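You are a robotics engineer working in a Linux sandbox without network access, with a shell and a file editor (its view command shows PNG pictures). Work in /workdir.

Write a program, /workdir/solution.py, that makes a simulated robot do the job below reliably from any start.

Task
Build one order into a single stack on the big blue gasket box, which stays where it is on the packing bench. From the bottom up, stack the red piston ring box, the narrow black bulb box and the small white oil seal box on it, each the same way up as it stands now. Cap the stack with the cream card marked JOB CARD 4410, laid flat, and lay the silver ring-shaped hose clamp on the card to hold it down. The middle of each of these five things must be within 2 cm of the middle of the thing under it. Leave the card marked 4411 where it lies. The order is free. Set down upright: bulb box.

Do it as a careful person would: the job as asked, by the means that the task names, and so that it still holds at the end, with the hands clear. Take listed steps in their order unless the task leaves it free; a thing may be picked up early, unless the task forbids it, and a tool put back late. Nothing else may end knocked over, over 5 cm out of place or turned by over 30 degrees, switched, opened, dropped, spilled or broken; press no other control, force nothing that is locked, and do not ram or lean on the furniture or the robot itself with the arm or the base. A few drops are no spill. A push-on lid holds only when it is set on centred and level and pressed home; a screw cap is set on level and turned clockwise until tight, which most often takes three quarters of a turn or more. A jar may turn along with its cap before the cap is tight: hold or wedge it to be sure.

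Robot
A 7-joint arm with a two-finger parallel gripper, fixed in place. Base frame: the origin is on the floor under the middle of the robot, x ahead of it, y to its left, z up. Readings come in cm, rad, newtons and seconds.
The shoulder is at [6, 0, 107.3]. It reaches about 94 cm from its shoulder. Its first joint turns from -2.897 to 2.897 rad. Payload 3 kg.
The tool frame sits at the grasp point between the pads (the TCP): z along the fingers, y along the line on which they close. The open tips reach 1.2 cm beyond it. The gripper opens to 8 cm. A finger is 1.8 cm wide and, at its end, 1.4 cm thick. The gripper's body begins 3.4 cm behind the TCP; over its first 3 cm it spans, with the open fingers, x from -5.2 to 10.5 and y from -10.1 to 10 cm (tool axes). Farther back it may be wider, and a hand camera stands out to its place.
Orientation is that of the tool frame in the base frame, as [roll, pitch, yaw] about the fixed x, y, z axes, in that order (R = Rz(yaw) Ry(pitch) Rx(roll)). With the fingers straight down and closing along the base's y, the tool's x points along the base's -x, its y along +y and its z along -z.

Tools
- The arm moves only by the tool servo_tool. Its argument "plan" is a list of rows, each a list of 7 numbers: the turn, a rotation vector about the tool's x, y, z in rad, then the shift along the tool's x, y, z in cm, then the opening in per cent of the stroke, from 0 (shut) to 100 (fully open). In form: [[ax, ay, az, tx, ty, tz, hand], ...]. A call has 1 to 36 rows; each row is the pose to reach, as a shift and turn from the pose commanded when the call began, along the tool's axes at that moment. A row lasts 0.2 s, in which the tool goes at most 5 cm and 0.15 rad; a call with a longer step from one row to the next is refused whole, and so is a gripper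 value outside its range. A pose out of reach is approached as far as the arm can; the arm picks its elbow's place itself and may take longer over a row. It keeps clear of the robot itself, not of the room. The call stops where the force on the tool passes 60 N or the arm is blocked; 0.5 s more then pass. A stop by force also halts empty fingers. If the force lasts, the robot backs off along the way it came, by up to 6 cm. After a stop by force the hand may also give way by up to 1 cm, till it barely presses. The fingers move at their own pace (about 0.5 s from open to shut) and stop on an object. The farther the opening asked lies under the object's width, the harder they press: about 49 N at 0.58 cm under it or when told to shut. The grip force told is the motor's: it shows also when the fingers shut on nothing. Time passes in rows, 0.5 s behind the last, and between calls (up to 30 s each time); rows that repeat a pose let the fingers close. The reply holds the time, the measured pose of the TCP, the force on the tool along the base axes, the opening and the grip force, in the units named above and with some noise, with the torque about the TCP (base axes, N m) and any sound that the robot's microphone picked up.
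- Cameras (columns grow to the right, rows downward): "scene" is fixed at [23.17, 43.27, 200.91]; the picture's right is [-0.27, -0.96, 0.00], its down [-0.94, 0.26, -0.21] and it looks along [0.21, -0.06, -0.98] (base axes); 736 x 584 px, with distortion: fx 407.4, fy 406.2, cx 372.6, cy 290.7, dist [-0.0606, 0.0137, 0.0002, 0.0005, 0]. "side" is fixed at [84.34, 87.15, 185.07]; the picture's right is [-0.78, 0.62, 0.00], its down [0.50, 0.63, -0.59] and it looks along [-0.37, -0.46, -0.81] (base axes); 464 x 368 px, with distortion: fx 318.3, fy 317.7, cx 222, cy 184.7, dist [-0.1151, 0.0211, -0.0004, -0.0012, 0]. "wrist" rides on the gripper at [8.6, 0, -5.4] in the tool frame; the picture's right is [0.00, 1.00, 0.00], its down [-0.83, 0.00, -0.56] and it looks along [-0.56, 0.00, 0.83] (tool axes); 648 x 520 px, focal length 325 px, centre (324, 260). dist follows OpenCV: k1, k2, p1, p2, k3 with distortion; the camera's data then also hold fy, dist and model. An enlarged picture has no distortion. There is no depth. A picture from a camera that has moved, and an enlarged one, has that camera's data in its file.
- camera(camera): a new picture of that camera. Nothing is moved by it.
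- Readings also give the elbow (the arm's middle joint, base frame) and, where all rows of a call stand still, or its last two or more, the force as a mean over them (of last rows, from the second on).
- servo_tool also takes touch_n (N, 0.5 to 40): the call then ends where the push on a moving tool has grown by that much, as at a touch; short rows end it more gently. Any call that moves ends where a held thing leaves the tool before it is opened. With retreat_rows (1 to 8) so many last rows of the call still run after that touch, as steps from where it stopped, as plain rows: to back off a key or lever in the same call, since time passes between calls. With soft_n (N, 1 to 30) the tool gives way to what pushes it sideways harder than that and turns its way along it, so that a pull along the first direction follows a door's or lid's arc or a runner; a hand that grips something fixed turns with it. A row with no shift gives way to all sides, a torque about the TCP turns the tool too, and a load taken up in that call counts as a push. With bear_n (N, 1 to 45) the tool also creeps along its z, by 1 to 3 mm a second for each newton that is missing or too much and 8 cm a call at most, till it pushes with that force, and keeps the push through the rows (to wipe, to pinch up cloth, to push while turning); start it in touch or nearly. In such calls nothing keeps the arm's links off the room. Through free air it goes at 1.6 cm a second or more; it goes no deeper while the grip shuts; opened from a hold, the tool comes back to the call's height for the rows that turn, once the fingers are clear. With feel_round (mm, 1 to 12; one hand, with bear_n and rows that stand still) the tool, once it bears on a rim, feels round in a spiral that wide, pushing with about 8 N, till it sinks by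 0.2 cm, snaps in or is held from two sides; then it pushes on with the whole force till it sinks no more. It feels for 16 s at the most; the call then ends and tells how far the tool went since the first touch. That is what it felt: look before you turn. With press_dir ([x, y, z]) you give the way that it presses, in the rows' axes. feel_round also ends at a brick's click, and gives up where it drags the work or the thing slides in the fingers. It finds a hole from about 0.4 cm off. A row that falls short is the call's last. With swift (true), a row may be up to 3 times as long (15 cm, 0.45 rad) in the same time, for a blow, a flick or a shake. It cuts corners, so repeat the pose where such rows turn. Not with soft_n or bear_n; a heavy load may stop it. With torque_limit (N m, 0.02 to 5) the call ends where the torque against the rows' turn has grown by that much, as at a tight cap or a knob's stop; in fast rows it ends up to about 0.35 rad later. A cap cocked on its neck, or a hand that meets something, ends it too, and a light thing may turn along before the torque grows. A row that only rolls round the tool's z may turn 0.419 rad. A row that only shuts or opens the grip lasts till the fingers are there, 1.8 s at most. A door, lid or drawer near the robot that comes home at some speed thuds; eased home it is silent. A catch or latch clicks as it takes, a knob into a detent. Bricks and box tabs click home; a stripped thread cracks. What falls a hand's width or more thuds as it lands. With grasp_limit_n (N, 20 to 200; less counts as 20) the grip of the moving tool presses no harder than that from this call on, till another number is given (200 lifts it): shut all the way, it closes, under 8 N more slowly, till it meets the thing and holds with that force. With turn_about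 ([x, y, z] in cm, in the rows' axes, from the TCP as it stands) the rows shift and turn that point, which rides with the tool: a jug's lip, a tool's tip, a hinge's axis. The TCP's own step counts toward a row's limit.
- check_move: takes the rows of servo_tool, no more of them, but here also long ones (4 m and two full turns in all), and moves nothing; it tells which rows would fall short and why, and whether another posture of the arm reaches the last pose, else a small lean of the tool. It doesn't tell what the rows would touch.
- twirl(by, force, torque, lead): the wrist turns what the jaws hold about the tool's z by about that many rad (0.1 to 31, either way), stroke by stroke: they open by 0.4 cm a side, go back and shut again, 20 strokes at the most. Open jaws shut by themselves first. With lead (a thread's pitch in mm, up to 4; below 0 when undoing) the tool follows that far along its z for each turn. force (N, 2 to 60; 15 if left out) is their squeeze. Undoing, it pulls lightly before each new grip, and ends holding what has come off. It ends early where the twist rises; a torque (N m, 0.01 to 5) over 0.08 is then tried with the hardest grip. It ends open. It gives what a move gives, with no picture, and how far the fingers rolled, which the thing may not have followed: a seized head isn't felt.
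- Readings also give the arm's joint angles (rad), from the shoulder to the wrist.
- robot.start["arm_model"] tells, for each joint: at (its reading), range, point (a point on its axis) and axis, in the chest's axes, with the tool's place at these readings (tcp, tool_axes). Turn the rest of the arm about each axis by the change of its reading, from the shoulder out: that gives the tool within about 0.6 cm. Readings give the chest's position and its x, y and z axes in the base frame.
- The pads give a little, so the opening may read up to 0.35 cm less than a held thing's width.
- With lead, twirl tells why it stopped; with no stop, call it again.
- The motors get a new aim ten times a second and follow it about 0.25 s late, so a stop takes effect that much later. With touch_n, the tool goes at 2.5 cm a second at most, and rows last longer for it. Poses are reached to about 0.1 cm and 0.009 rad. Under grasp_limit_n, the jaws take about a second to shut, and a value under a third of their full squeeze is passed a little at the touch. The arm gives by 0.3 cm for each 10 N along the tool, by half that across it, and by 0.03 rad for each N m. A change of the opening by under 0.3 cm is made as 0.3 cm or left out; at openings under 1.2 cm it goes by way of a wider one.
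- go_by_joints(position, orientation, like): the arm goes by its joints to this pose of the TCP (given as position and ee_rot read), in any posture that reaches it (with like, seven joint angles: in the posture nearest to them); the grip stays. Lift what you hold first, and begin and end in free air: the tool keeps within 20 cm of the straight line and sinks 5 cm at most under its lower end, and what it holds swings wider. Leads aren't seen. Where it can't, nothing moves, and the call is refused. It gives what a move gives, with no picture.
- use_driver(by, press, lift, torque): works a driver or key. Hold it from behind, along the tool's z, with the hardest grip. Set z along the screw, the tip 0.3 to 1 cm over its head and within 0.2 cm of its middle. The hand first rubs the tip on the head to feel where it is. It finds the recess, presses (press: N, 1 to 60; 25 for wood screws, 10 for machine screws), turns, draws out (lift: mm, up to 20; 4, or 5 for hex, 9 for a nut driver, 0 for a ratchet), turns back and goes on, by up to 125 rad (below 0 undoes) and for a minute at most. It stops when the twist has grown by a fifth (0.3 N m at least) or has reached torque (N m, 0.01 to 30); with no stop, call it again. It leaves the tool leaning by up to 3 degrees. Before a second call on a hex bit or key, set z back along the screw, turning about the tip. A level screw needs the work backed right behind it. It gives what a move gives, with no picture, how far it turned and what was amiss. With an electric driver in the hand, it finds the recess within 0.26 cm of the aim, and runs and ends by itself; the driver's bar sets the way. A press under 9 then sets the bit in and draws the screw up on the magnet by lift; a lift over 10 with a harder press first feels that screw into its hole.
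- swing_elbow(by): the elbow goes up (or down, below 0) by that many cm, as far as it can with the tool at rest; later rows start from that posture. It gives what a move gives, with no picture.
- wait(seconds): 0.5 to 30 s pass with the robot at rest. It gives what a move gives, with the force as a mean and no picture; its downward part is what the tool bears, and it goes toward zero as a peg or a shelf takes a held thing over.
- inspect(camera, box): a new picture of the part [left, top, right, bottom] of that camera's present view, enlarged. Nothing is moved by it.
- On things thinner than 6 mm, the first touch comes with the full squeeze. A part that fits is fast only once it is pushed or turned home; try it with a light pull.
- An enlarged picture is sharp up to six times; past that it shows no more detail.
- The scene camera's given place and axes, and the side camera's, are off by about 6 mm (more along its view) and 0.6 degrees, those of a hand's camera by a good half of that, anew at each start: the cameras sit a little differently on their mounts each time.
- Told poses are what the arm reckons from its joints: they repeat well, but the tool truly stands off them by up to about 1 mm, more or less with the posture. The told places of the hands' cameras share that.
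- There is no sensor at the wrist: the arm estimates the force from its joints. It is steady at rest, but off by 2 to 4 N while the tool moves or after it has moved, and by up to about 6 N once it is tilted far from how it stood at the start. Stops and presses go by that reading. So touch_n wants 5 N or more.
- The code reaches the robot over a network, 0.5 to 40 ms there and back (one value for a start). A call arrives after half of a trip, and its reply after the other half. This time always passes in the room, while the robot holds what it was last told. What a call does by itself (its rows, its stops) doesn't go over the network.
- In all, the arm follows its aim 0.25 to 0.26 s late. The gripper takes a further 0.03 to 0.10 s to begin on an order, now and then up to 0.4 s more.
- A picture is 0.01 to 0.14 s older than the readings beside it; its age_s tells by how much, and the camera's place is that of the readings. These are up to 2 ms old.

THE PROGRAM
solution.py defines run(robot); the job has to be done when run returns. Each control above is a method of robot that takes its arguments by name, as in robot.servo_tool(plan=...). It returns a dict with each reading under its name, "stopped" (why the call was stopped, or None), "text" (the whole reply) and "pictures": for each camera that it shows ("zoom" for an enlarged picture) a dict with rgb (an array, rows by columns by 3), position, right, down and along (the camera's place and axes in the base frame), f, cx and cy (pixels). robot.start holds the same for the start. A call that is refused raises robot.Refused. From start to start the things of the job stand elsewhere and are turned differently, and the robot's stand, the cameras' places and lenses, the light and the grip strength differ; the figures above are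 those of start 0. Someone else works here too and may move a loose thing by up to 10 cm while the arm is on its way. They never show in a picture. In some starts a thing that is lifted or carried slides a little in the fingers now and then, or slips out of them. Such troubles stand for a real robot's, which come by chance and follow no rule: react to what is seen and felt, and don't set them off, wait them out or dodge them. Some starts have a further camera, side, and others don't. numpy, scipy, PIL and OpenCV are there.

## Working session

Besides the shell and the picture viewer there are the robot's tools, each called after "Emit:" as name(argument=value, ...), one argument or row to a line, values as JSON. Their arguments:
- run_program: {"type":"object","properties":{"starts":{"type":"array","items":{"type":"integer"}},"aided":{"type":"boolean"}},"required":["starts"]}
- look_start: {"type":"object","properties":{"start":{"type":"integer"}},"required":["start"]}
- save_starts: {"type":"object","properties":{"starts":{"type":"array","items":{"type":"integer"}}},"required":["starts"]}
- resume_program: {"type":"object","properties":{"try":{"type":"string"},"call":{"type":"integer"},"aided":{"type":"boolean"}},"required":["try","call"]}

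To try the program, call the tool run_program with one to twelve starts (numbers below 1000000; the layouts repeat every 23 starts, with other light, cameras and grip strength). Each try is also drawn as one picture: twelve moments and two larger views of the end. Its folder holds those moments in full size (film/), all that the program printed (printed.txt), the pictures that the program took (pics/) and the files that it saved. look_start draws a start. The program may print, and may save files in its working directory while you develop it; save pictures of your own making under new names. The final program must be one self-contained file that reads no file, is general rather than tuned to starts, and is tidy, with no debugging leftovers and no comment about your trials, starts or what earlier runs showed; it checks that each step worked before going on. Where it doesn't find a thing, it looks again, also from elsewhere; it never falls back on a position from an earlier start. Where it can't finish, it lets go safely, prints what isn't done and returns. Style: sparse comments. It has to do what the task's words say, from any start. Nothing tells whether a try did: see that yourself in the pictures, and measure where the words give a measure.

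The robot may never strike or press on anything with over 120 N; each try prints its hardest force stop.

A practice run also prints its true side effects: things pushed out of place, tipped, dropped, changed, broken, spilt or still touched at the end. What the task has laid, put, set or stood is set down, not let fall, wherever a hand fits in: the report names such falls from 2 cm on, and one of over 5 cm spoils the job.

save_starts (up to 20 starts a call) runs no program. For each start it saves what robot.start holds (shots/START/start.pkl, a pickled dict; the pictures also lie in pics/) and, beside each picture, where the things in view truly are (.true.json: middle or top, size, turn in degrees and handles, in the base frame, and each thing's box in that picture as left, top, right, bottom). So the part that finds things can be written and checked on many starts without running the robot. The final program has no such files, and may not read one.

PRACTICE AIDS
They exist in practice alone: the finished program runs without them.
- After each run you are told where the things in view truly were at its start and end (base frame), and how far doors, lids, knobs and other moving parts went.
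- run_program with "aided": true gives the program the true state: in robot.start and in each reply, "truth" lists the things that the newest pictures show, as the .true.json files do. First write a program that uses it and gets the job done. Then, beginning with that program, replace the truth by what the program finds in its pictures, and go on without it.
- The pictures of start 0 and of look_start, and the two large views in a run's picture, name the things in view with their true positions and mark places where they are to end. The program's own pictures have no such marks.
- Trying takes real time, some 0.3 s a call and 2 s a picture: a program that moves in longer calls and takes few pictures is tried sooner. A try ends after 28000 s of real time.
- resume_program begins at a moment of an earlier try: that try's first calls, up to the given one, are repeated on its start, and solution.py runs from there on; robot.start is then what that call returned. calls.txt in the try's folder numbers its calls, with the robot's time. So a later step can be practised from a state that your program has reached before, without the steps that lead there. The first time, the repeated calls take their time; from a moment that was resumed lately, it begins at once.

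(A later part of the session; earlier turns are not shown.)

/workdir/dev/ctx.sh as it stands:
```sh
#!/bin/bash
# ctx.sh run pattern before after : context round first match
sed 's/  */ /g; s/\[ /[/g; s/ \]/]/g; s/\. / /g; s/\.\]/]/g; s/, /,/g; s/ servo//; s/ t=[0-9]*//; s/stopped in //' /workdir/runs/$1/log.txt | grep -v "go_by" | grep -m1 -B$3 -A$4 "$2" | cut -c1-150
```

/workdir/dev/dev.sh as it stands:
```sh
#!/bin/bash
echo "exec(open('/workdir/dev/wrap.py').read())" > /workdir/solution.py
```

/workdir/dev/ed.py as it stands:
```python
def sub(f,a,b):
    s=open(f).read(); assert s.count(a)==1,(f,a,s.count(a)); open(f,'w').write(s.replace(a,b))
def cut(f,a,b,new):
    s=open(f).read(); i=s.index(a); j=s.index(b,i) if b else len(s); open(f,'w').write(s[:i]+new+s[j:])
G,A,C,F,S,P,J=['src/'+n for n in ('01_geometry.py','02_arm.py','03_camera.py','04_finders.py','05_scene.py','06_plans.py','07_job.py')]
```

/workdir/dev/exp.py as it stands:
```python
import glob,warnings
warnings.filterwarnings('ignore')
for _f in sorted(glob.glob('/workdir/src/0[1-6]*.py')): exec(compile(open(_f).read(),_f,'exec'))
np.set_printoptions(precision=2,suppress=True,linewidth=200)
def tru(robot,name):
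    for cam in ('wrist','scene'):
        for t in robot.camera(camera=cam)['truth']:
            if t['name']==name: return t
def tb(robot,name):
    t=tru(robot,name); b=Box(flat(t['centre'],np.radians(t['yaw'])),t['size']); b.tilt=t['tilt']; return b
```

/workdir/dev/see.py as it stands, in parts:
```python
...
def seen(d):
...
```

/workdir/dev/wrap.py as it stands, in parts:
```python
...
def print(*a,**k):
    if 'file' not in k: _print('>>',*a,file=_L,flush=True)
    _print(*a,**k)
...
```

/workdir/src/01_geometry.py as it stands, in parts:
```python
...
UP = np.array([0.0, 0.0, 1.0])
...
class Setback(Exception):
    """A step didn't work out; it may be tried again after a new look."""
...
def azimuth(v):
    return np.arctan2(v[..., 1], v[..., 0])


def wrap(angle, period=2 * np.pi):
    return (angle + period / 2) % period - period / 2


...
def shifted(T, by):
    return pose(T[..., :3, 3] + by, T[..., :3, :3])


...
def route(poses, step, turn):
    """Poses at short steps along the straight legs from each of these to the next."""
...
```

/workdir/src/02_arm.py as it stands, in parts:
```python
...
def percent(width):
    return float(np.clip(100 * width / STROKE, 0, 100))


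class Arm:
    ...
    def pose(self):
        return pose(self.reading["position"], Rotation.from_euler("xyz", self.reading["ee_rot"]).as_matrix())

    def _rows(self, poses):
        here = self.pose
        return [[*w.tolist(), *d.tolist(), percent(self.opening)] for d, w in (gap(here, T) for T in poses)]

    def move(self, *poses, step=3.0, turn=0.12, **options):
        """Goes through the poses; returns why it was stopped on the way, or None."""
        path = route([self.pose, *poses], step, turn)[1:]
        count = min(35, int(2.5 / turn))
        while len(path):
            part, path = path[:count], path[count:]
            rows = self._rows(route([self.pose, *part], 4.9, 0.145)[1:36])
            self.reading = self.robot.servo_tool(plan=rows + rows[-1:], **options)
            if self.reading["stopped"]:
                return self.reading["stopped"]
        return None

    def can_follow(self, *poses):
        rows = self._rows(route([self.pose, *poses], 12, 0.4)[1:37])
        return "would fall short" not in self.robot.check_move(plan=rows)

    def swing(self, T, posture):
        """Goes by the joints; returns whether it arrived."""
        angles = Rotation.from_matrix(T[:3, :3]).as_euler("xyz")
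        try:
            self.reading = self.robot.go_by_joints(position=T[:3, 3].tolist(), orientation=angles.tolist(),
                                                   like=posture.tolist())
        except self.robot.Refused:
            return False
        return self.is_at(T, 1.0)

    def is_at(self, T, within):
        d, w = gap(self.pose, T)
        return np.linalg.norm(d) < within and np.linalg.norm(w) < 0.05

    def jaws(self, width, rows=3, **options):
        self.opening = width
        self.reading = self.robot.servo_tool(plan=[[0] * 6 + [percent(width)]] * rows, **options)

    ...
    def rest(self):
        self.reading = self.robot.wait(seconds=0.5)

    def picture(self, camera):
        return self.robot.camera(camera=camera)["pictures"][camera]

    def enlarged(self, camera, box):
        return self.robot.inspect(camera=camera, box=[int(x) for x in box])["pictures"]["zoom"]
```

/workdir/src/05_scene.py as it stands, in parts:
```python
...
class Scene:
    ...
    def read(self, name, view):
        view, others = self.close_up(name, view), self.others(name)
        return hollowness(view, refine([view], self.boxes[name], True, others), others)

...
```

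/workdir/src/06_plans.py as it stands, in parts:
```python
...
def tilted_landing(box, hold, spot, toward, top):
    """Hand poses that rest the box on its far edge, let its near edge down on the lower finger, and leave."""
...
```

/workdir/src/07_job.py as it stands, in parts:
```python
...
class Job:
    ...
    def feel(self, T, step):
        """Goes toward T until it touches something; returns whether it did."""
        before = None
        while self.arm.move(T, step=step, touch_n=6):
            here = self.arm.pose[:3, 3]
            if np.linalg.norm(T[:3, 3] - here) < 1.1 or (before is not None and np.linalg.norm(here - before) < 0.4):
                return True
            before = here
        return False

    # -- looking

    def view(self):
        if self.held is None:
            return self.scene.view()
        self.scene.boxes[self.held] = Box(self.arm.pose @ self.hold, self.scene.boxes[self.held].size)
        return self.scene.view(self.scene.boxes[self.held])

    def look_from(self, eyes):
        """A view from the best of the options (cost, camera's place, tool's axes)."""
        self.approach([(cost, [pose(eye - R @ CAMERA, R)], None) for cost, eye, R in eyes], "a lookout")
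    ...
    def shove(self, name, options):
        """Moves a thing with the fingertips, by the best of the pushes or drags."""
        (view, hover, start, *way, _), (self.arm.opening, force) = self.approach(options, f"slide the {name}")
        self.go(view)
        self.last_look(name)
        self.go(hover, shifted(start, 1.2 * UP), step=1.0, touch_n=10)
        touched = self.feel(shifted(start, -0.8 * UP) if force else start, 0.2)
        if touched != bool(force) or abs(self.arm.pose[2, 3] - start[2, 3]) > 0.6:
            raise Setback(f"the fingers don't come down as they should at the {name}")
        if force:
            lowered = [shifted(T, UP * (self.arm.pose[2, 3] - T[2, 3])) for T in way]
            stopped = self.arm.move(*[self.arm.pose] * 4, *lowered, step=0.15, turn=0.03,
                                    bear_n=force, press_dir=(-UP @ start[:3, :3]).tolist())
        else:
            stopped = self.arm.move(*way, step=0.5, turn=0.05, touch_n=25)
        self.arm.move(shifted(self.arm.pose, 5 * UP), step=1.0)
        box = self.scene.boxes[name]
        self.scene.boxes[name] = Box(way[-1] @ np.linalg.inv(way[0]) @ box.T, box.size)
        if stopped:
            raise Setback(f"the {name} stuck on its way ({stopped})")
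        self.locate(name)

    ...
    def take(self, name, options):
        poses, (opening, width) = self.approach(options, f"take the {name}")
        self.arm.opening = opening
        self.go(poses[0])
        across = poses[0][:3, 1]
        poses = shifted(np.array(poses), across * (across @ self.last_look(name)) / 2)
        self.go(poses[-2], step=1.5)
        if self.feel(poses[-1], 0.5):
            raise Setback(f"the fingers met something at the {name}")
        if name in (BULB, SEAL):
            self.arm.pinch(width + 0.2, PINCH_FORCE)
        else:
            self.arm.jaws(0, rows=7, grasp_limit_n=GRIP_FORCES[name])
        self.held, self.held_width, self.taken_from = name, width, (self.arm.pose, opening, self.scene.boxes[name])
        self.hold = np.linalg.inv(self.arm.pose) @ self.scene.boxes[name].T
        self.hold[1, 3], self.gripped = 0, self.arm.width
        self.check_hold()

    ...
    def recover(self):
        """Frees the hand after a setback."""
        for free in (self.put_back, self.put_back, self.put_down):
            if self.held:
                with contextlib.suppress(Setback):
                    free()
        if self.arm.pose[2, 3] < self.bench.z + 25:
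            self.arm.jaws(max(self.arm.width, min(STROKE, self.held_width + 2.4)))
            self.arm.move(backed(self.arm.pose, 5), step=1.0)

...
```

Emit:
resume_program(
  try="050_start104",
  call=62,
  aided=true,
)

```text
start 104: the program ran to its end; ended at 119 s after 5 calls; force stops 0; side effects: none; picture: runs/054_start104/film.png
truly, at the start (base frame, cm): piston ring box middle [80.7, 21.3, 88.6], turned -15.0 degrees; gasket set box middle [57.5, 34.6, 88.8], turned -137.0 degrees; bulb box middle [44.3, 55.0, 91.1], turned 11.0 degrees; oil seal box middle [36.4, 47.0, 88.6], turned 165.0 degrees; job card middle [24.2, 72.1, 87.1], turned -41.0 degrees; hose clamp middle [32.1, 62.8, 87.7], turned 86.0 degrees
truly, at the end (base frame, cm): piston ring box middle [57.5, 34.5, 92.1], turned 11.0 degrees; gasket set box middle [57.5, 34.6, 88.8], turned -137.0 degrees; bulb box middle [44.3, 55.0, 91.1], turned 11.0 degrees; oil seal box middle [36.4, 47.0, 88.6], turned 165.0 degrees; job card middle [24.2, 72.1, 87.1], turned -41.0 degrees; hose clamp middle [32.1, 62.8, 87.7], turned 86.0 degrees; packing bench top centre drawer middle [63.5, 48.9, 74.6], slid to 0.0 (shut 0.0, open 40.0); packing bench middle centre drawer middle [63.5, 48.9, 63.1], slid to 0.0 (shut 0.0, open 40.0); shipping box middle [63.5, 67.3, 93.6], turned -41.0 degrees; label printer print button middle [99.9, 35.1, 96.9], slid to -0.0 (shut 0.0, open 0.6)
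truly, parts that move: packing bench top centre drawer slides from 0 (shut) to 400 (open) mm: 0 at the start, 0 to 0 on the way, 0 at the end; label printer print button slides from 0 (shut) to 6 (open) mm: -0 at the start, -0 to -0 on the way, -0 at the end; packing bench middle centre drawer slides from 0 (shut) to 400 (open) mm: 0 at the start, 0 to 0 on the way, 0 at the end
[58.21 30.93 94.7 ] 1.05 [-1.  0.  0.] [57.5 34.5 92.1] 0 [57.5 34.6] [ 0.67  0.78 -0.25]
```

```bash
cd /workdir && cat > solution.py <<'E'
exec(open('/workdir/dev/exp.py').read())
import pickle
def run(robot):
    a=Arm(robot); a.opening=8
    V=[v for v in pickle.load(open('/workdir/runs/050_start104/seen.pkl','rb')) if v['n']==59][0]
    R,B=Box(*V['boxes'][RED]),Box(*V['boxes'][BLUE]); hold=np.linalg.inv(V['tool'])@R.T
    T=a.pose; tw=V['bench']['facing']+np.arange(-1.2,1.3,.15); toward=tw[np.argmin(abs(wrap(tw-azimuth(T[:3,2]))))]
    P=tilted_landing(R,hold,B.middle,toward,B.top)
    path=route([a.pose,*P[1:-1]],.3,.03)[1:]
    rows=a._rows(route([a.pose,*path],4.9,.145)[1:36])
    K=int(open('/workdir/dev/k.txt').read())
    rows=rows[:K]
    a.reading=robot.servo_tool(plan=rows+rows[-1:])
    R,B=tb(robot,'piston ring box'),tb(robot,'gasket set box')
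    print(len(rows),a.reading['clock'],a.pose[:3,3],round(-np.arcsin(a.pose[2,2]),2),np.round(a.reading['force']),R.middle,R.tilt,B.middle[:2],a.joints[4:])
    print([l for l in a.reading['text'].split('\n')][-4:])
E
echo 99 > dev/k.txt
```

```text
(no output)
```

Emit:
resume_program(
  try="050_start104",
  call=62,
  aided=true,
)

```text
start 104: the program ran to its end; ended at 119 s after 3 calls; force stops 0; side effects: none; picture: runs/055_start104/film.png
truly, at the start (base frame, cm): piston ring box middle [80.7, 21.3, 88.6], turned -15.0 degrees; gasket set box middle [57.5, 34.6, 88.8], turned -137.0 degrees; bulb box middle [44.3, 55.0, 91.1], turned 11.0 degrees; oil seal box middle [36.4, 47.0, 88.6], turned 165.0 degrees; job card middle [24.2, 72.1, 87.1], turned -41.0 degrees; hose clamp middle [32.1, 62.8, 87.7], turned 86.0 degrees
truly, at the end (base frame, cm): piston ring box middle [57.4, 34.5, 92.1], turned 10.0 degrees; gasket set box middle [57.5, 34.6, 88.8], turned -137.0 degrees; bulb box middle [44.3, 55.0, 91.1], turned 11.0 degrees; oil seal box middle [36.4, 47.0, 88.6], turned 165.0 degrees; job card middle [24.2, 72.1, 87.1], turned -41.0 degrees; hose clamp middle [32.1, 62.8, 87.7], turned 86.0 degrees; packing bench top centre drawer middle [63.5, 48.9, 74.6], slid to 0.0 (shut 0.0, open 40.0); packing bench middle centre drawer middle [63.5, 48.9, 63.1], slid to 0.0 (shut 0.0, open 40.0); shipping box middle [63.5, 67.3, 93.6], turned -41.0 degrees; label printer print button middle [99.9, 35.1, 96.9], slid to -0.0 (shut 0.0, open 0.6)
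truly, parts that move: packing bench top centre drawer slides from 0 (shut) to 400 (open) mm: 0 at the start, 0 to 0 on the way, 0 at the end; label printer print button slides from 0 (shut) to 6 (open) mm: -0 at the start, -0 to -0 on the way, -0 at the end; packing bench middle centre drawer slides from 0 (shut) to 400 (open) mm: 0 at the start, 0 to 0 on the way, 0 at the end
24 118.7 [58.16 30.88 94.85] 1.04 [-3. -1.  0.] [57.4 34.5 92.1] 0 [57.5 34.6] [ 0.68  0.78 -0.26]
['elbow: [22.1, 5.81, 135.11]', "joints allow a turn about the tool's z of: [2.269, -4.538]", 'chest position: [0.02, 0.01, 107.3]', 'chest axes: [[1.0, 0.0, 0.0], [0.0, 1.0, 0.0], [0.0, 0.0, 1.0]]']
```

```bash
cd /workdir && dev/dev.sh
```

```text
(no output)
```

Emit:
run_program(
  starts=[102,105,109,115],
  aided=true,
)

```text
start 102: the program ran to its end; ended at 462 s after 274 calls; force stops 0; side effects: none; picture: runs/056_start102/film.png
truly, at the start (base frame, cm): piston ring box middle [87.0, 36.7, 88.9], turned -93.0 degrees; gasket set box middle [63.0, 40.5, 89.2], turned -125.0 degrees; bulb box middle [41.8, 51.2, 91.4], turned -97.0 degrees; oil seal box middle [54.0, 53.5, 88.9], turned -41.0 degrees; job card middle [39.2, 70.4, 87.4], turned -46.0 degrees; hose clamp middle [29.7, 69.4, 88.0], turned -79.0 degrees
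truly, at the end (base frame, cm): piston ring box middle [62.9, 40.6, 92.4], turned -77.0 degrees; gasket set box middle [63.0, 40.5, 89.2], turned -125.0 degrees; bulb box middle [62.9, 40.7, 97.9], turned -97.0 degrees; oil seal box middle [62.9, 40.7, 103.4], turned -25.0 degrees; job card middle [62.8, 40.8, 104.9], turned -34.0 degrees; hose clamp middle [62.8, 40.4, 105.6], turned -86.0 degrees; shipping box middle [78.0, 62.2, 93.9], turned -46.0 degrees
truly, parts that move: label printer print button slides from 0 (shut) to 6 (open) mm: -0 at the start, -0 to -0 on the way, -0 at the end; label printer lid turns from 0 (shut) to 95 (open) degrees: -0 at the start, -0 to -0 on the way, -0 at the end; packing bench top centre drawer slides from 0 (shut) to 400 (open) mm: 0 at the start, 0 to 0 on the way, 0 at the end; packing bench middle centre drawer slides from 0 (shut) to 400 (open) mm: 0 at the start, 0 to 0 on the way, 0 at the end; packing bench top left drawer slides from 0 (shut) to 400 (open) mm: 0 at the start, 0 to 0 on the way, 0 at the end

start 105: the program ran to its end; ended at 381 s after 236 calls; force stops 0; side effects: none; picture: runs/056_start105/film.png
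truly, at the start (base frame, cm): piston ring box middle [79.1, 11.9, 89.4], turned 37.0 degrees; gasket set box middle [52.3, 30.3, 89.6], turned -38.0 degrees; bulb box middle [22.6, 65.9, 91.9], turned 142.0 degrees; oil seal box middle [32.8, 49.0, 89.4], turned -163.0 degrees; job card middle [17.3, 74.3, 87.9], turned -43.0 degrees; hose clamp middle [29.4, 71.9, 88.5], turned 149.0 degrees
truly, at the end (base frame, cm): piston ring box middle [52.1, 30.0, 92.9], turned 91.0 degrees; gasket set box middle [52.3, 30.4, 89.6], turned -38.0 degrees; bulb box middle [52.1, 30.0, 98.4], turned 97.0 degrees; oil seal box middle [52.0, 30.0, 103.9], turned 158.0 degrees; job card middle [52.0, 30.1, 105.4], turned -55.0 degrees; hose clamp middle [51.7, 30.2, 106.0], turned 141.0 degrees
truly, parts that move: packing bench top centre drawer slides from 0 (shut) to 400 (open) mm: 0 at the start, 0 to 0 on the way, 0 at the end; label printer print button slides from 0 (shut) to 6 (open) mm: -0 at the start, -0 to -0 on the way, -0 at the end; label printer lid turns from 0 (shut) to 95 (open) degrees: -0 at the start, -0 to -0 on the way, -0 at the end; parcel scale platform slides from -1 (shut) to 8 (open) mm: -0 at the start, -0 to -0 on the way, -0 at the end; packing bench top right drawer slides from 0 (shut) to 400 (open) mm: 0 at the start, 0 to 0 on the way, 0 at the end; packing bench middle centre drawer slides from 0 (shut) to 400 (open) mm: 0 at the start, 0 to 0 on the way, 0 at the end; packing bench top left drawer slides from 0 (shut) to 400 (open) mm: 0 at the start, 0 to 0 on the way, 0 at the end
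Trying again: the hose clamp seems to have been moved.

start 109: the program ran to its end; ended at 447 s after 258 calls; force stops 0; side effects: none; picture: runs/056_start109/film.png
truly, at the start (base frame, cm): piston ring box middle [66.3, -46.1, 90.2], turned 152.0 degrees; gasket set box middle [67.7, -27.0, 90.5], turned -157.0 degrees; bulb box middle [74.5, 18.8, 92.7], turned 66.0 degrees; oil seal box middle [56.3, 11.5, 90.2], turned 39.0 degrees; job card middle [63.9, 30.2, 88.8], turned -83.0 degrees; hose clamp middle [55.8, 0.4, 89.3], turned -59.0 degrees
truly, at the end (base frame, cm): piston ring box middle [67.7, -27.0, 93.7], turned 123.0 degrees; gasket set box middle [67.7, -27.0, 90.5], turned -157.0 degrees; bulb box middle [67.8, -27.0, 99.2], turned 65.0 degrees; oil seal box middle [67.8, -27.0, 104.7], turned 28.0 degrees; job card middle [67.7, -27.0, 106.3], turned -94.0 degrees; hose clamp middle [68.0, -27.3, 106.9], turned -51.0 degrees; shipping box middle [89.5, 0.0, 95.2], turned -83.0 degrees; label printer print button middle [94.3, -48.4, 98.5], slid to -0.0 (shut 0.0, open 0.6)
truly, parts that move: label printer print button slides from 0 (shut) to 6 (open) mm: -0 at the start, -0 to -0 on the way, -0 at the end; label printer lid turns from 0 (shut) to 95 (open) degrees: -0 at the start, -0 to -0 on the way, -0 at the end; packing bench top centre drawer slides from 0 (shut) to 400 (open) mm: 0 at the start, 0 to 0 on the way, 0 at the end; packing bench top left drawer slides from 0 (shut) to 400 (open) mm: 0 at the start, 0 to 0 on the way, 0 at the end
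Trying again: the piston ring box droops in the fingers.
Trying again: the piston ring box droops in the fingers.

start 115: the program ran to its end; ended at 500 s after 277 calls; force stops 0; side effects: none; picture: runs/056_start115/film.png
truly, at the start (base frame, cm): piston ring box middle [85.2, 9.1, 89.8], turned 6.0 degrees; gasket set box middle [59.5, 41.9, 90.1], turned 18.0 degrees; bulb box middle [18.7, 75.5, 92.3], turned 28.0 degrees; oil seal box middle [41.1, 60.1, 89.8], turned -69.0 degrees; job card middle [32.4, 76.9, 88.3], turned -45.0 degrees; hose clamp middle [47.2, 66.6, 88.9], turned 48.0 degrees
truly, at the end (base frame, cm): piston ring box middle [59.2, 42.0, 93.3], turned 69.0 degrees; gasket set box middle [59.5, 41.9, 90.1], turned 18.0 degrees; bulb box middle [59.2, 42.0, 98.8], turned 28.0 degrees; oil seal box middle [59.1, 42.1, 104.3], turned -114.0 degrees; job card middle [59.1, 42.1, 105.8], turned -47.0 degrees; hose clamp middle [59.4, 42.3, 106.5], turned 30.0 degrees
truly, parts that move: packing bench top centre drawer slides from 0 (shut) to 400 (open) mm: 0 at the start, 0 to 0 on the way, 0 at the end; label printer print button slides from 0 (shut) to 6 (open) mm: -0 at the start, -0 to -0 on the way, -0 at the end; packing bench top right drawer slides from 0 (shut) to 400 (open) mm: 0 at the start, 0 to 0 on the way, 0 at the end; packing bench middle right drawer slides from 0 (shut) to 400 (open) mm: 0 at the start, 0 to 0 on the way, 0 at the end; label printer lid turns from 0 (shut) to 95 (open) degrees: -0 at the start, -0 to -0 on the way, -0 at the end; packing bench middle centre drawer slides from 0 (shut) to 400 (open) mm: 0 at the start, 0 to 0 on the way, 0 at the end; packing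 bench top left drawer slides from 0 (shut) to 400 (open) mm: 0 at the start, 0 to 0 on the way, 0 at the end; packing bench middle left drawer slides from 0 (shut) to 400 (open) mm: 0 at the start, 0 to 0 on the way, 0 at the end
Trying again: the hose clamp seems to have been moved.
```

```bash
cd /workdir && cat > dev/pinches.py <<'E'
import sys,re,glob
for f in sorted(glob.glob(f'runs/{sys.argv[1]}*/log.txt')):
    cur=None
    for l in open(f):
        if l.startswith('take'): cur=l.split()[1] if ('bulb' in l or 'seal' in l) else None; seq=[]; on=False
        elif cur and 'grasp=20' in l: on=True
        if cur and on:
            m=re.search(r'w=(\S+) g=(\S+)',l)
            if m: seq.append(f'{m[1]}'+(f'/{m[2]}' if m[2] not in('0','-0') else ''))
            elif not l.startswith('   '):
                n=int(sys.argv[2]) if len(sys.argv)>2 else 5
                print(f.split('/')[1][4:],cur,len(seq),*seq[-n:]); cur=None
E
python dev/pinches.py 056 30; grep -A8 "^carry" runs/056_start102/log.txt | grep -o "w=.* g=[0-9]*" | tr '\n' ' '
```

```text
start102 bulb 21 6.14 5.82 5.54 5.95 5.63 5.34 5.82 5.54 5.25 5.73 5.44 5.15 5.63 5.34 5.06 5.54 5.25 4.99/1 5.47 5.18 4.96/1
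start102 oil 19 7.55 7.26 7.74 7.74 7.74 7.46 7.17 7.65 7.36 7.07 7.55 7.26 6.98/1 7.49 7.20 6.94/2 7.46 7.17 6.94/2
start105 bulb 21 6.08 5.80 5.49 5.89 5.60 5.29 5.80 5.49 5.18 5.69 5.38 5.09 5.60 5.29 5.00/1 5.51 5.20 4.99/2 5.47 5.18 4.97/2
start105 oil 19 7.60 7.29 7.79 7.79 7.79 7.49 7.18 7.69 7.40 7.09 7.60 7.29 7.00 7.51 7.22 6.97/1 7.47 7.16 6.95/2
start109 bulb 18 6.03 5.73 5.43 5.82 5.52 5.22 5.73 5.43 5.13 5.64 5.34 5.04 5.52 5.22 4.95/2 5.46 5.16 4.92/4
start109 oil 19 7.71 7.41 7.80 7.80 7.80 7.50 7.20 7.71 7.41 7.11 7.59 7.29 6.99 7.50 7.20 6.93/2 7.44 7.14 6.90/4
start115 bulb 24 5.22 4.91 4.63 5.02 4.72 4.43 4.91 4.63 4.32 4.82 4.52 4.21 4.72 4.43 4.12 4.63 4.32 4.03 4.54 4.23 3.98/2 4.46 4.18 3.94/4
start115 oil 19 7.60 7.31 7.79 7.79 7.79 7.51 7.20 7.70 7.40 7.09 7.60 7.31 7.00 7.51 7.20 6.95/2 7.45 7.15 6.91/4
w=2.94 g=25 w=2.94 g=24 w=2.94 g=24 w=2.94 g=25 w=8.00 g=0 w=4.96 g=2 w=4.96 g=2 w=4.96 g=2 w=4.96 g=2 w=7.26 g=0 w=6.94 g=2 w=6.94 g=2 w=6.94 g=2 w=6.94 g=2 w=8.00 g=0 w=3.87 g=25 w=3.87 g=25 w=3.87 g=25 w=3.87 g=24 w=6.27 g=0 w=6.27 g=0 w=0.06 g=24 w=0.06 g=25 w=0.06 g=25 w=2.37 g=0 w=2.37 g=0 w=3.87 g=26 w=3.87 g=25 w=3.87 g=25 w=3.87 g=25 w=6.27 g=0 
```

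```bash
cd /workdir; dev/ctx.sh 050_start103 "met something" 7 3; echo; dev/ctx.sh 050_start108 "met something" 7 3; cat dev/sum.sh
```

```text
take bulb box
 choose 14 -> 14 cost 0.53 (least 0.24) q [1.39 0.27 -0.5 1.57 -0.01 1.19 0.79] 0.1s
 #80 n=7 p=[46.6 52.43 100.39] F=[-1 -1 -0] w=7.21 g=0 T[47.8,52.9,91.8] y97 t0 
last_look bulb box
 #81 view
 #82 n=2 p=[46.56 52.58 100.26] F=[-1 -3 2] w=7.21 g=0 T[47.8,52.9,91.8] y97 t0 
 #83 n=15 p=[47.78 52.75 94.24] F=[-0 0 1] w=7.21 g=0 T[47.8,52.9,91.8] y97 t0 touch=6 STOP row 15: touch
>> Trying again: the fingers met something at the bulb box.
recover
 #84 n=3 p=[47.78 52.75 94.24] F=[-0 0 1] w=7.21 g=0 T[47.8,52.9,91.8] y97 t0 
 #85 n=6 p=[46.74 52.56 99.15] F=[-0 2 1] w=7.21 g=0 T[47.8,52.9,91.8] y97 t0 

take hose clamp
 choose 160 -> 24 cost 0.12 (least 0.00) q [1.13 0.24 -0.02 1.54 0 1.36 -2.2] 0.1s
 #238 n=9 p=[35.66 60.64 93.21] F=[-4 2 2] w=6.26 g=0 T[36.2,60.7,88.2] y4 t0 
last_look hose clamp
 #239 view
 #240 n=2 p=[35.81 60.64 93.31] F=[-3 3 1] w=6.26 g=0 T[36.2,60.7,88.2] y4 t0 
 #241 n=10 p=[35.75 60.65 88.86] F=[-3 2 4] w=6.26 g=0 T[36.2,60.7,88.2] y4 t0 touch=6 STOP row 10: touch
>> Trying again: the fingers met something at the hose clamp.
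recover
 #242 n=3 p=[35.74 60.65 88.86] F=[-3 2 3] w=6.26 g=0 T[36.2,60.7,88.2] y4 t0 
 #243 n=6 p=[35.73 60.69 93.89] F=[-3 2 -0] w=6.26 g=0 T[36.2,60.7,88.2] y4 t0 
#!/bin/bash
# sum.sh runprefix : setbacks and stops per try
for d in /workdir/runs/$1*; do echo "$(basename $d): $(grep -c '#' $d/log.txt) calls; $(grep READ $d/log.txt | awk '{print $5}' | xargs)"; grep -n ">>\|STOP\|Error" $d/log.txt | grep -v "STOP.*touch" | sed 's/  */ /g' | cut -c1-200 | head -${2:-6}; done
```

```bash
cd /workdir && cat src/03_camera.py src/04_finders.py
```

```text
# ---------------------------------------------------------------- pictures

CAMERA = np.array([8.6, 0.0, -5.4])     # the hand camera's place in the tool frame


class View:
    """A picture in log RGB; what the fingers cover is NaN."""

    def __init__(self, picture, tool=None, width=0.0, mount=np.eye(4)):
        self.told = pose(picture["position"], np.transpose([picture[k] for k in ("right", "down", "along")]))
        self.T, self.wood = self.told @ mount, None
        self.focal = np.array([picture["f"], picture.get("fy", picture["f"])])
        self.centre = np.array([picture["cx"], picture["cy"]]) - 0.5
        self.radial = picture.get("dist", (0, 0))[:2]
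        self.image = np.log(picture["rgb"].astype(np.float32) + 12)
        if tool is not None:
            y = width / 2
            for side in (-1, 1):
                tip = grid((-1.1, 1.1), (y - 0.2, y + 1.7), (-0.8, 1.4))
                root = grid((-1.5, 1.5), (y + 0.3, y + 3.3), (-3.6,))
                self.cover(carry_points(tool, np.r_[tip, root] * [1, side, 1]))
            self.cover(carry_points(tool, grid((-2.3, 2.3), (-10, 10), (-3.3,))))

    eye = property(lambda self: self.T[:3, 3])

    def hull(self, points):
        return cv2.convexHull(np.clip(self.project(points), -4000, 4000).astype(np.int32))

    def cover(self, points):
        cv2.fillConvexPoly(self.image, self.hull(points), (np.nan,) * 3)

    def project(self, points):
        p = (points - self.eye) @ self.T[:3, :3]
        xy = p[..., :2] / np.maximum(p[..., 2:], 0.01)
        r2 = np.minimum((xy ** 2).sum(-1, keepdims=True), 3)
        return xy * (1 + self.radial[0] * r2 + self.radial[1] * r2 ** 2) * self.focal + self.centre

    def pixels(self, where, image=None):
        image = self.image if image is None else image
        count = where.size // 2
        rows = np.resize(np.clip(where, -9, 9999).astype(np.float32), (count // 1024 + 1, 1024, 2))
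        values = cv2.remap(image, rows, None, cv2.INTER_LINEAR, borderValue=(np.nan,) * 4)
        return values.reshape(-1, *image.shape[2:])[:count].reshape(where.shape[:-1] + image.shape[2:])

    def at(self, points, image=None):
        return self.pixels(self.project(points), image)


def mean(values, axis=None, default=0.0):
    """The mean of what isn't NaN."""
    count = np.isfinite(values).sum(axis)
    return np.where(count > 0, np.nansum(values, axis) / np.maximum(count, 1), default)


def peak(values):
    """Where each row has its maximum, to a fraction of a step."""
    k = np.clip(values.argmax(-1), 1, values.shape[-1] - 2)[..., None]
    a, b, c = (np.take_along_axis(values, k + d, -1)[..., 0] for d in (-1, 0, 1))
    return k[..., 0] + np.clip((c - a) / np.maximum(4 * b - 2 * a - 2 * c, 1e-9), -1, 1)


def warmth(colour):
    return colour[..., 0] - colour[..., 2]


def rough_bench(view, shoulder, z):
    """The front edge is the line where wood begins, going outward from the robot."""
    image = cv2.blur(warmth(view.image), (5, 5))
    depths, sides, best = np.arange(20.0, 85), np.arange(-100.0, 100, 2), (-np.inf, None)
    for facing in np.radians(np.arange(-180, 180, 1.5)):
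        bench = Bench(facing, shoulder @ heading(facing), z)
        values = view.at(bench.at(depths[:, None], sides + bench.side(shoulder)), image)
        steps = np.nansum(np.clip(values[4:] - values[:-4], -0.25, 0.25), 1)
        steps = np.convolve(steps, np.ones(3), "same")
        if steps.max() > best[0]:
            best = steps.max(), Bench(facing, bench.edge + depths[0] + 2 + peak(steps), z)
    return best[1]


def matches(views, bench, reach):
    """Spots of the bench's grain seen in two views: the views' numbers, and the rays in their axes."""
    cell, half = 0.15, 12
    far = half + int(reach / cell)
    sides = [bench.side(view.eye) for view in views]
    origin = np.array([2.0, min(sides) - 25])
    spots = bench.at(np.arange(origin[0], 42, cell)[:, None], np.arange(origin[1], max(sides) + 25, cell))
    maps = [view.at(spots).mean(-1) for view in views]
    usable = [cv2.erode(np.isfinite(m).astype(np.uint8), np.ones((2 * far + 1,) * 2), borderValue=0) for m in maps]
    maps = [np.nan_to_num(m, nan=mean(m)) for m in maps]
    maps = [cv2.GaussianBlur(m, (0, 0), 0.9) - cv2.GaussianBlur(m, (0, 0), 6) for m in maps]
    found = []
    for i, j in itertools.combinations(range(len(views)), 2):
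        corners = cv2.goodFeaturesToTrack(np.tanh(maps[i] * 15), 250, 0.01, 12, mask=usable[i] & usable[j], blockSize=9)
        for c, r in ([] if corners is None else corners[:, 0].astype(int)):
            fit = cv2.matchTemplate(maps[j][r - far:r + far + 1, c - far:c + far + 1],
                                    maps[i][r - half:r + half + 1, c - half:c + half + 1], cv2.TM_CCOEFF_NORMED)
            dr, dc = np.unravel_index(fit.argmax(), fit.shape)
            if fit.max() > 0.75 and 0 < min(dr, dc) and max(dr, dc) < len(fit) - 1:
                shift = np.array([peak(fit[:, dc]), peak(fit[dr])]) - (far - half)
                a, b = spots[r, c], bench.at(*(origin + cell * ([r, c] + shift)))
                found.append((i, j, (a - views[i].eye) @ views[i].T[:3, :3], (b - views[j].eye) @ views[j].T[:3, :3]))
    return [np.array(column) for column in zip(*found)]


def calibrate(views, bench):
    """Finds how the hand camera sits on its mount, and the bench's height; returns the mount."""
    told, x = np.array([view.told for view in views]), np.r_[np.zeros(6), bench.z]

    def misses(x):
        cameras, hits = told @ pose(x[:3], spin(x[3:6])), []
        for T, ray in ((cameras[first], rays), (cameras[second], other_rays)):
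            ray = (T[:, :3, :3] @ ray[..., None])[..., 0]
            hits.append(T[:, :2, 3] + ray[:, :2] * ((x[6] - T[:, 2, 3]) / ray[:, 2])[:, None])
        return hits[0] - hits[1]

    for reach, scales in ((3.5, (1.0, 0.3, 0.1)), (0.6, (0.1, 0.04))):
        found = matches(views, bench, reach)
        if not found:
            raise Setback("the bench's top isn't seen")
        first, second, rays, other_rays = found
        for scale in scales:
            x = least_squares(lambda x: np.r_[misses(x).ravel(), x[:3] * 0.05, x[3:6]], x,
                              loss="cauchy", f_scale=scale, x_scale=[1, 1, 1, .02, .02, .02, 1]).x
        mount, bench.z = pose(x[:3], spin(x[3:6])), x[6]
        for view in views:
            view.T = view.told @ mount
    if (np.linalg.norm(misses(x), axis=1) < 0.1).sum() < 60:
        raise Setback("the views of the bench don't agree")
    return mount
# ---------------------------------------------------------------- finding things

PALE = (SEAL, CARD, OTHER_CARD)
EDGES = [(k, (k + 1) % 3, (k + 2) % 3, a, b) for k in range(3) for a in (-1, 1) for b in (-1, 1)]


def likeness(name, colour):
    """From 0 to 1: how well log colours, relative to the wood's, suit that thing."""
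    red, green, blue = np.moveaxis(colour, -1, 0)
    if name == BLUE:
        return ramp(blue - red, 0.3, 0.7)
    if name == RED:
        return ramp(red - green, 0.05, 0.4)
    if name == BULB:
        return (ramp(1.3 * (blue - red) - 0.8 * green, 0.2, 0.7) * ramp(blue - red, 0.8, 0.55)
                * ramp(red - green, 0.3, 0.15))
    return ramp(np.minimum(green, red + 0.15), 0.08, 0.33) * ramp(red - green, 0.15, 0.03)


def outline(view, poses, size, top_only, count):
    """Points on boxes' edges, their pixels, outward normals, and the edges' lengths where they bound it."""
    half, local = np.asarray(size) / 2, np.zeros((12, count, 3))
    eye = np.einsum("nji,nj->ni", poses[:, :3, :3], view.eye - poses[:, :3, 3])
    bounds = np.zeros((len(poses), 12), bool)
    for e, (k, i, j, a, b) in enumerate(EDGES):
        local[e][:, k], local[e][:, i], local[e][:, j] = np.linspace(-0.85, 0.85, count), a, b
        bounds[:, e] = local[e][:, 2].min() == 1 if top_only else (a * eye[:, i] > half[i]) != (b * eye[:, j] > half[j])
    used = bounds.any(0)
    local = local[used]
    points = carry_points(poses, local.reshape(-1, 3) * half).reshape(len(poses), -1, count, 3)
    pixels = view.project(points)
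    along = pixels[:, :, -1:] - pixels[:, :, :1]
    normal = unit(along[..., ::-1] * [1, -1])
    centre = view.project(poses[:, :3, 3] + poses[:, :3, 2] * half[2] * top_only)
    normal *= np.sign(((pixels[:, :, :1] - centre[:, None, None]) * normal).sum(-1, keepdims=True))
    scale = view.focal[0] / np.linalg.norm(points - view.eye, axis=-1, keepdims=True)
    return local, points, pixels, normal * scale, bounds[:, used] * np.linalg.norm(along[:, :, 0], axis=-1)


def contrast(view, image, poses, size, top_only, reach, others=(), count=4):
    """How much more alike the inside of each pose's outline is than the outside, and the share in view."""
    _, points, pixels, normal, length = outline(view, poses, size, top_only, count)
    step = view.pixels(pixels - reach * normal, image) - view.pixels(pixels + reach * normal, image)
    for box in others:
        step[box.hides(view.eye, points + 0.05 * UP)] = np.nan
    weight = length * np.isfinite(step).mean(-1)
    edges, total = mean(step, -1), weight.sum(-1) + 1e-9
    average = (edges * weight).sum(-1) / total
    worst = np.where(weight > 0.1 * length.sum(-1, keepdims=True), edges, 1).min(-1)
    return 0.6 * average + 0.4 * np.minimum(worst, average), total / (length.sum(-1) + 1e-9)


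def snap(view, box, top_only, window, others):
    """Where the box's edges really are: points in its frame, pixels, normals and weights."""
    local, points, pixels, normal, length = (x if k == 0 else x[0] for k, x in enumerate(
        outline(view, box.T[None], box.size, top_only, 12)))
    offsets = np.linspace(-window - 0.2, window + 0.2, int(window / 0.025) + 9)
    profile = view.pixels(pixels[:, :, None] + offsets[:, None] * normal[:, :, None])
    for other in others:
        profile[other.hides(view.eye, points + 0.05 * UP)] = np.nan
    seen = np.isfinite(profile).all((-1, -2)) & (length[:, None] > 3)
    profile = np.where(seen[..., None, None], profile, np.nan)
    profile -= 0.6 * profile.mean(-1, keepdims=True) * (not top_only)
    change = unit(mean(profile[:, :, :3] - profile[:, :, -3:], (1, 2)))
    level = np.einsum("ektc,ec->ekt", np.nan_to_num(profile), change)
    step = (level[..., :-4] - level[..., 4:]) * (1 - 0.4 * (offsets[2:-2] / offsets[-1]) ** 2)
    where = offsets[2] + peak(step) * (offsets[1] - offsets[0])
    target = pixels + where[..., None] * normal
    weight = ramp(step.max(-1), 0.02, 0.12) * np.sqrt(length[:, None] / length.max())
    normal = np.broadcast_to(normal / (normal ** 2).sum(-1, keepdims=True), target.shape)
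    return local[seen], target[seen], normal[seen], weight[seen]


def refine(views, box, top_only, others=(), resize=False):
    """Fits a level box to its edges in the views."""
    def shaped(x):
        size = box.size * (1 + np.r_[x[3:], 0] if resize else 1)
        return Box(flat([*(box.middle[:2] + x[:2]), box.foot + size[2] / 2], box.yaw + x[2]), size)

    def misses(x):
        fit = shaped(x)
        return np.concatenate([x[:3] * 0.03, np.repeat(x[3:], 20) * 2] + [
            ((view.project(carry_points(fit.T, local * fit.size / 2)) - target) * normal).sum(-1) * weight
            for view, (local, target, normal, weight) in found])

    x, rims = np.zeros(5 if resize else 3), {top_only, False}
    for window in (0.45, 0.3, 0.2):
        found = [(view, snap(view, shaped(x), top, window, others)) for view in views for top in rims]
        x = least_squares(misses, x, loss="cauchy", f_scale=window / 3, x_scale="jac").x
    return shaped(x)


def search_box(view, name, size, spots, others=(), count=1):
    """The likeliest boxes (score, box) of that kind and size that stand on any of these spots."""
    image, top_only = likeness(name, view.image - view.wood).astype(np.float32), name in PALE
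    if len(spots) > 100:
        inner = grid((-0.3, 0, 0.3), (-0.3, 0, 0.3), (0,)) * min(size[:2]) + [0, 0, size[2]]
        filled = np.nan_to_num(image)
        for box in others:
            if box.foot > spots[:, 2].min() + size[2] - 0.5:
                cv2.fillConvexPoly(filled, view.hull(carry_points(box.T, box.frame_points(30))), 0.5)
        spots = spots[view.at(spots + inner[4], cv2.dilate(filled, np.ones((9, 9)))) > 0.25]
        spots = spots[mean(view.at(spots[:, None] + inner, filled), 1) > 0.2]
    spots = spots + UP * size[2] / 2
    if len(spots) > 1200:
        spots = spots[np.linspace(0, len(spots) - 1, 1200).astype(int)]
    if not len(spots):
        return []
    period = np.pi / 2 if abs(size[0] / size[1] - 1) < 0.08 else np.pi
    turn = 1.6 / max(size[:2])
    yaws = np.linspace(0, period, int(period / min(turn, 0.2)) + 1, endpoint=False)
    poses = flat(spots[:, None], yaws).reshape(-1, 4, 4)

    def rate(poses, reach, others=(), count=4):
        score, share = contrast(view, image, poses, size, top_only, reach, others, count)
        return score * ramp(share, 0.25, 0.75)

    scores, found = rate(poses, 0.7, others if len(spots) < 100 else ()), []
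    for _ in range(count + 1):
        best = poses[scores.argmax()]
        scores[np.linalg.norm(poses[:, :2, 3] - best[:2, 3], axis=1) < 0.6 * min(size[:2])] = -9
        for step, reach in ((0.4, 0.5), (0.15, 0.3)):
            moves = grid(*[np.arange(-2, 3) * step] * 3)
            near = best @ flat(moves * [1, 1, 0], moves[:, 2] * turn)
            rates = rate(near, reach, others, 6) + 0.3 * rate(near, reach / 2, others, 6)
            best = near[rates.argmax()]
        found.append((rates.max() / 1.3, Box(best, size)))
    return sorted(found, key=lambda item: -item[0])[:count]


def rim(view, centres, radius, dark, angles):
    """How far a ring of that radius stands out round each centre, as a light line or a dark band."""
    radii = radius + np.array([[-1], [0], [1]]) * (0.8 if dark else 0.33)
    levels = view.at(centres[:, None, None] + heading(angles)[:, None] * radii, np.ascontiguousarray(view.image[..., 2]))
    ridge = np.tanh((levels[..., 1] - (levels[..., 0] + levels[..., 2]) / 2) / 0.12)
    return -ridge if dark else ridge


def search_ring(view, spots, others, dark):
    """The likeliest hose clamp (score, box) on these spots; the box's x points to the screw."""
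    size = np.array(SIZES[CLAMP])
    radius, height = size[0] / 2 - 0.05, size[2] / 2 if dark else size[2]
    spots = spots + UP * height
    spots = spots[np.isfinite(view.at(spots)[:, 0])]
    for box in others:
        clear = ~box.hides(view.eye, spots, 1.0) & (box.distance(spots) > 1.2)
        spots = spots[clear | (box.top < spots[:, 2] - height + 0.3)]
    if not len(spots):
        return []
    angles = np.linspace(0, 2 * np.pi, 36, endpoint=False)
    spots = spots[np.argsort(-np.nansum(rim(view, spots, radius, dark, angles[::3]), 1))[:60]]
    spots = (spots[:, None] + grid(*[np.arange(-0.2, 0.21, 0.067)] * 2, (0,))).reshape(-1, 3)
    ridges = rim(view, spots, radius, dark, angles)
    scores = mean(ridges, 1) * ramp(np.isfinite(ridges).mean(1), 0.4, 0.8)
    centre = spots[scores.argmax()]
    band = view.at(centre + heading(angles)[:, None] * (radius + np.array([[0.4], [0.55], [1.0], [1.15]])))[..., 2]
    bulge = np.tanh(np.nan_to_num(band @ [1, 1, -1, -1]) * (-2 if dark else 2))
    bulge = sum(np.roll(bulge, k) for k in range(-2, 3))
    return [(scores.max(), Box(flat(centre + UP * (size[2] / 2 - height), angles[bulge.argmax()]), size))]


def hollowness(view, card, others):
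    """Near 0 where the card's heading ends in a 1, about 0.6 for a 0, and between where it is hidden."""
    x, y = np.arange(-0.49, 0.49, 0.004), np.arange(0.2, 0.47, 0.01)
    face = grid(y, x, (0,))[:, [1, 0, 2]].reshape(len(y), len(x), 3) * card.size
    inks = []
    for way in (1, -1):
        points = carry_points(card.T, face * [way, way, 1])
        band = view.at(points).mean(-1)
        ink = cv2.morphologyEx(np.nan_to_num(band), cv2.MORPH_BLACKHAT, np.ones((19, 19)))
        ink[np.any([np.isnan(band)] + [box.hides(view.eye, points + 0.1 * UP) for box in others], 0)] = np.nan
        inks.append(ink)
    ink = max(inks, key=lambda ink: np.median(np.nansum(ink, 0)))
    if np.isnan(ink[:, -50:]).any():
        return 0.2
    ink = np.nan_to_num(ink)
    row = np.convolve(ink[:, -120:].mean(1), np.hanning(15), "same").argmax()
    line, profile = (ink[max(row - half, 0):row + half + 1].mean(0) for half in (2, 7))
    end = max(np.nonzero(profile[:-6] > 0.45 * np.percentile(profile, 80))[0], default=14)
    strokes = min(line[end - 4:end].max(), line[end - 14:end - 9].max())
    return (strokes - line[end - 8:end - 5].mean()) / (line.max() + 1e-6)


def fit_edge(views, bench):
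    """Corrects the bench's front edge from views that look down past it."""
    depths, points = np.arange(-4.5, 4.5, 0.1), []
    for view in views:
        sides = bench.side(view.eye) + np.arange(-30, 30, 1.0)
        level = mean(warmth(view.at(bench.at(depths[:, None], sides[:, None, None] + [-0.3, 0, 0.3], -0.4))), -1, np.nan)
        steps = level[:, 4:] - level[:, :-4]
        seen = np.isfinite(steps).mean(1) > 0.6
        points += list(bench.at(depths[2] + 0.1 * peak(np.nan_to_num(steps[seen])), sides[seen]))
    if len(points) < 30:
        raise Setback("the bench's edge isn't seen")
    points, x = np.array(points), [bench.facing, bench.edge]
    for scale in (1.0, 0.3, 0.1):
        x = least_squares(lambda x: points @ heading(x[0]) - x[1], x, loss="cauchy", f_scale=scale).x
    bench.facing, bench.edge = x


def fit_carton(views, bench):
    """The open carton, by its light rim."""
    size = np.array(SIZES[CARTON])
    t = np.linspace(-0.48, 0.48, 12)[:, None]
    across = np.repeat([[-1, 0, 0], [1, 0, 0], [0, -1, 0], [0, 1, 0]], len(t), 0)
    local = (across / 2 + np.tile(t, (4, 1)) * across[:, [1, 0, 2]] + UP / 2) * size - 0.2 * across
    local = local[:, None] + across[:, None] * np.array([[-0.55], [0], [0.55]])
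    images = [np.ascontiguousarray(view.image[..., 1]) for view in views]

    def rate(x):
        poses = flat(bench.at(x[:, 0], x[:, 1], size[2] / 2 + x[:, 3]), bench.facing + x[:, 2])
        points = carry_points(poses, local.reshape(-1, 3))
        levels = np.array([view.at(points, image) for view, image in zip(views, images)]).reshape(len(views), len(x), -1, 3)
        return np.nansum(np.tanh((levels[..., 1] - np.maximum(levels[..., 0], levels[..., 2])) / 0.1).clip(0), (0, 2))

    middle = np.mean([bench.side(view.eye) for view in views])
    trials = grid(np.arange(30, 48, 0.35), middle + np.arange(-35, 35, 1.5), (-0.04, 0, 0.04), (0,))
    best = trials[rate(trials).argmax()]
    for steps in ((0.2, 0.3, 0.015, 0.3), (0.15, 0.3, 0.01, 0.2), (0.08, 0.1, 0.005, 0.1)):
        trials = best + grid(np.arange(-2, 3), np.arange(-8, 9), np.arange(-2, 3), np.arange(-2, 3)) * steps
        best = trials[rate(trials).argmax()]
    return Box(flat(bench.at(best[0], best[1], size[2] / 2 + best[3]), bench.facing + best[2]), size)


def fit_clutter(views, bench, known):
    """Low boxes round whatever else covers the front part of the bench."""
    cell = 0.5
    middle = np.mean([bench.side(view.eye) for view in views])
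    depths, sides = np.arange(1, 34, cell), middle + np.arange(-80, 80, cell)
    spots, greyness = bench.at(depths[:, None], sides), []
    for view in views:
        grey = warmth(view.wood - view.at(spots))
        for box in known:
            grey[box.hides(view.eye, spots, 0.8) | (box.inset(spots) > -0.8)] = np.nan
        greyness.append(grey)
    covered = (mean(np.clip(greyness, 0, 0.25), 0) > 0.13).astype(np.uint8)
    covered = cv2.morphologyEx(covered, cv2.MORPH_OPEN, np.ones((7, 7)))
    return [Box(flat(bench.at(depths[r] + (h - 1) * cell / 2, sides[c] + (w - 1) * cell / 2, 2), bench.facing),
                (h * cell, w * cell, 4)) for c, r, w, h, _ in cv2.connectedComponentsWithStats(covered)[2][1:]]
```

```bash
cd /workdir && cat runs/048*/printed.txt; python - <<'E'
import sys; sys.path.insert(0,'dev')
from ed import *
sub(J,'''    # -- looking

    def view(self):''','''    def ease(self, T, step, name):
        """Goes to T beside that thing, where nothing should be in the way."""
        if self.feel(T, step) and not self.arm.is_at(T, 0.3):
            raise Setback(f"the fingers met something at the {name}")

    # -- looking

    def view(self):''')
sub(J,'''        if self.feel(poses[-1], 0.5):
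            raise Setback(f"the fingers met something at the {name}")
''','''        self.ease(poses[-1], 0.5, name)
''')
sub(J,'''        touched = self.feel(shifted(start, -0.8 * UP) if force else start, 0.2)
        if touched != bool(force) or abs(self.arm.pose[2, 3] - start[2, 3]) > 0.6:
            raise Setback(f"the fingers don't come down as they should at the {name}")
        if force:
''','''        if force:
            if not self.feel(shifted(start, -0.8 * UP), 0.2) or abs(self.arm.pose[2, 3] - start[2, 3]) > 0.6:
                raise Setback(f"the fingers don't come down as they should at the {name}")
''')
sub(J,'''        else:
            stopped = self.arm.move(*way, step=0.5''','''        else:
            self.ease(start, 0.2, name)
            stopped = self.arm.move(*way, step=0.5''')
sub(A,'''    def _rows(self, poses):''','''    def _call(self, control, **arguments):
        try:
            return getattr(self.robot, control)(**arguments)
        except self.robot.Refused as refusal:
            raise Setback(f"{control} was refused ({refusal})") from None

    def _rows(self, poses):''')
sub(A,'self.robot.servo_tool(plan=rows + rows[-1:], **options)','self._call("servo_tool", plan=rows + rows[-1:], **options)')
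sub(A,'self.robot.check_move(plan=rows)','self._call("check_move", plan=rows)')
cut(A,'''        try:
            self.reading = self.robot.go_by_joints''','''        return self.is_at(T, 1.0)''','''        with contextlib.suppress(Setback):
            self.reading = self._call("go_by_joints", position=T[:3, 3].tolist(), orientation=angles.tolist(),
                                      like=posture.tolist())
''')
sub(A,'self.robot.servo_tool(plan=[[0] * 6 + [percent(width)]] * rows, **options)','self._call("servo_tool", plan=[[0] * 6 + [percent(width)]] * rows, **options)')
sub(A,'self.robot.wait(seconds=0.5)','self._call("wait", seconds=0.5)')
sub(A,'self.robot.camera(camera=camera)','self._call("camera", camera=camera)')
sub(A,'self.robot.inspect(camera=camera, box=[int(x) for x in box])','self._call("inspect", camera=camera, box=[int(x) for x in box])')
E
awk 'length>120{print FILENAME": "FNR": "length}' src/*.py; python -m pyflakes --version
```

```text
Trying again: the hose clamp seems to have been moved.
Trying again: the piston ring box droops in the fingers.
Trying again: the piston ring box seems to have been moved.
Trying again: the piston ring box isn't in the hand.
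Trying again: no way to slide the piston ring box.
Trying again: no way to slide the piston ring box.
src/04_finders.py: 134: 121
src/04_finders.py: 189: 121
src/04_finders.py: 213: 124
src/05_scene.py: 171: 135
src/06_plans.py: 35: 125
src/06_plans.py: 47: 122
src/06_plans.py: 64: 131
src/06_plans.py: 96: 125
src/06_plans.py: 138: 126
src/06_plans.py: 151: 124
src/06_plans.py: 154: 122
src/07_job.py: 255: 131
src/07_job.py: 287: 124
src/07_job.py: 294: 125
src/07_job.py: 331: 137
src/07_job.py: 371: 125
python3.13: No module named pyflakes
```

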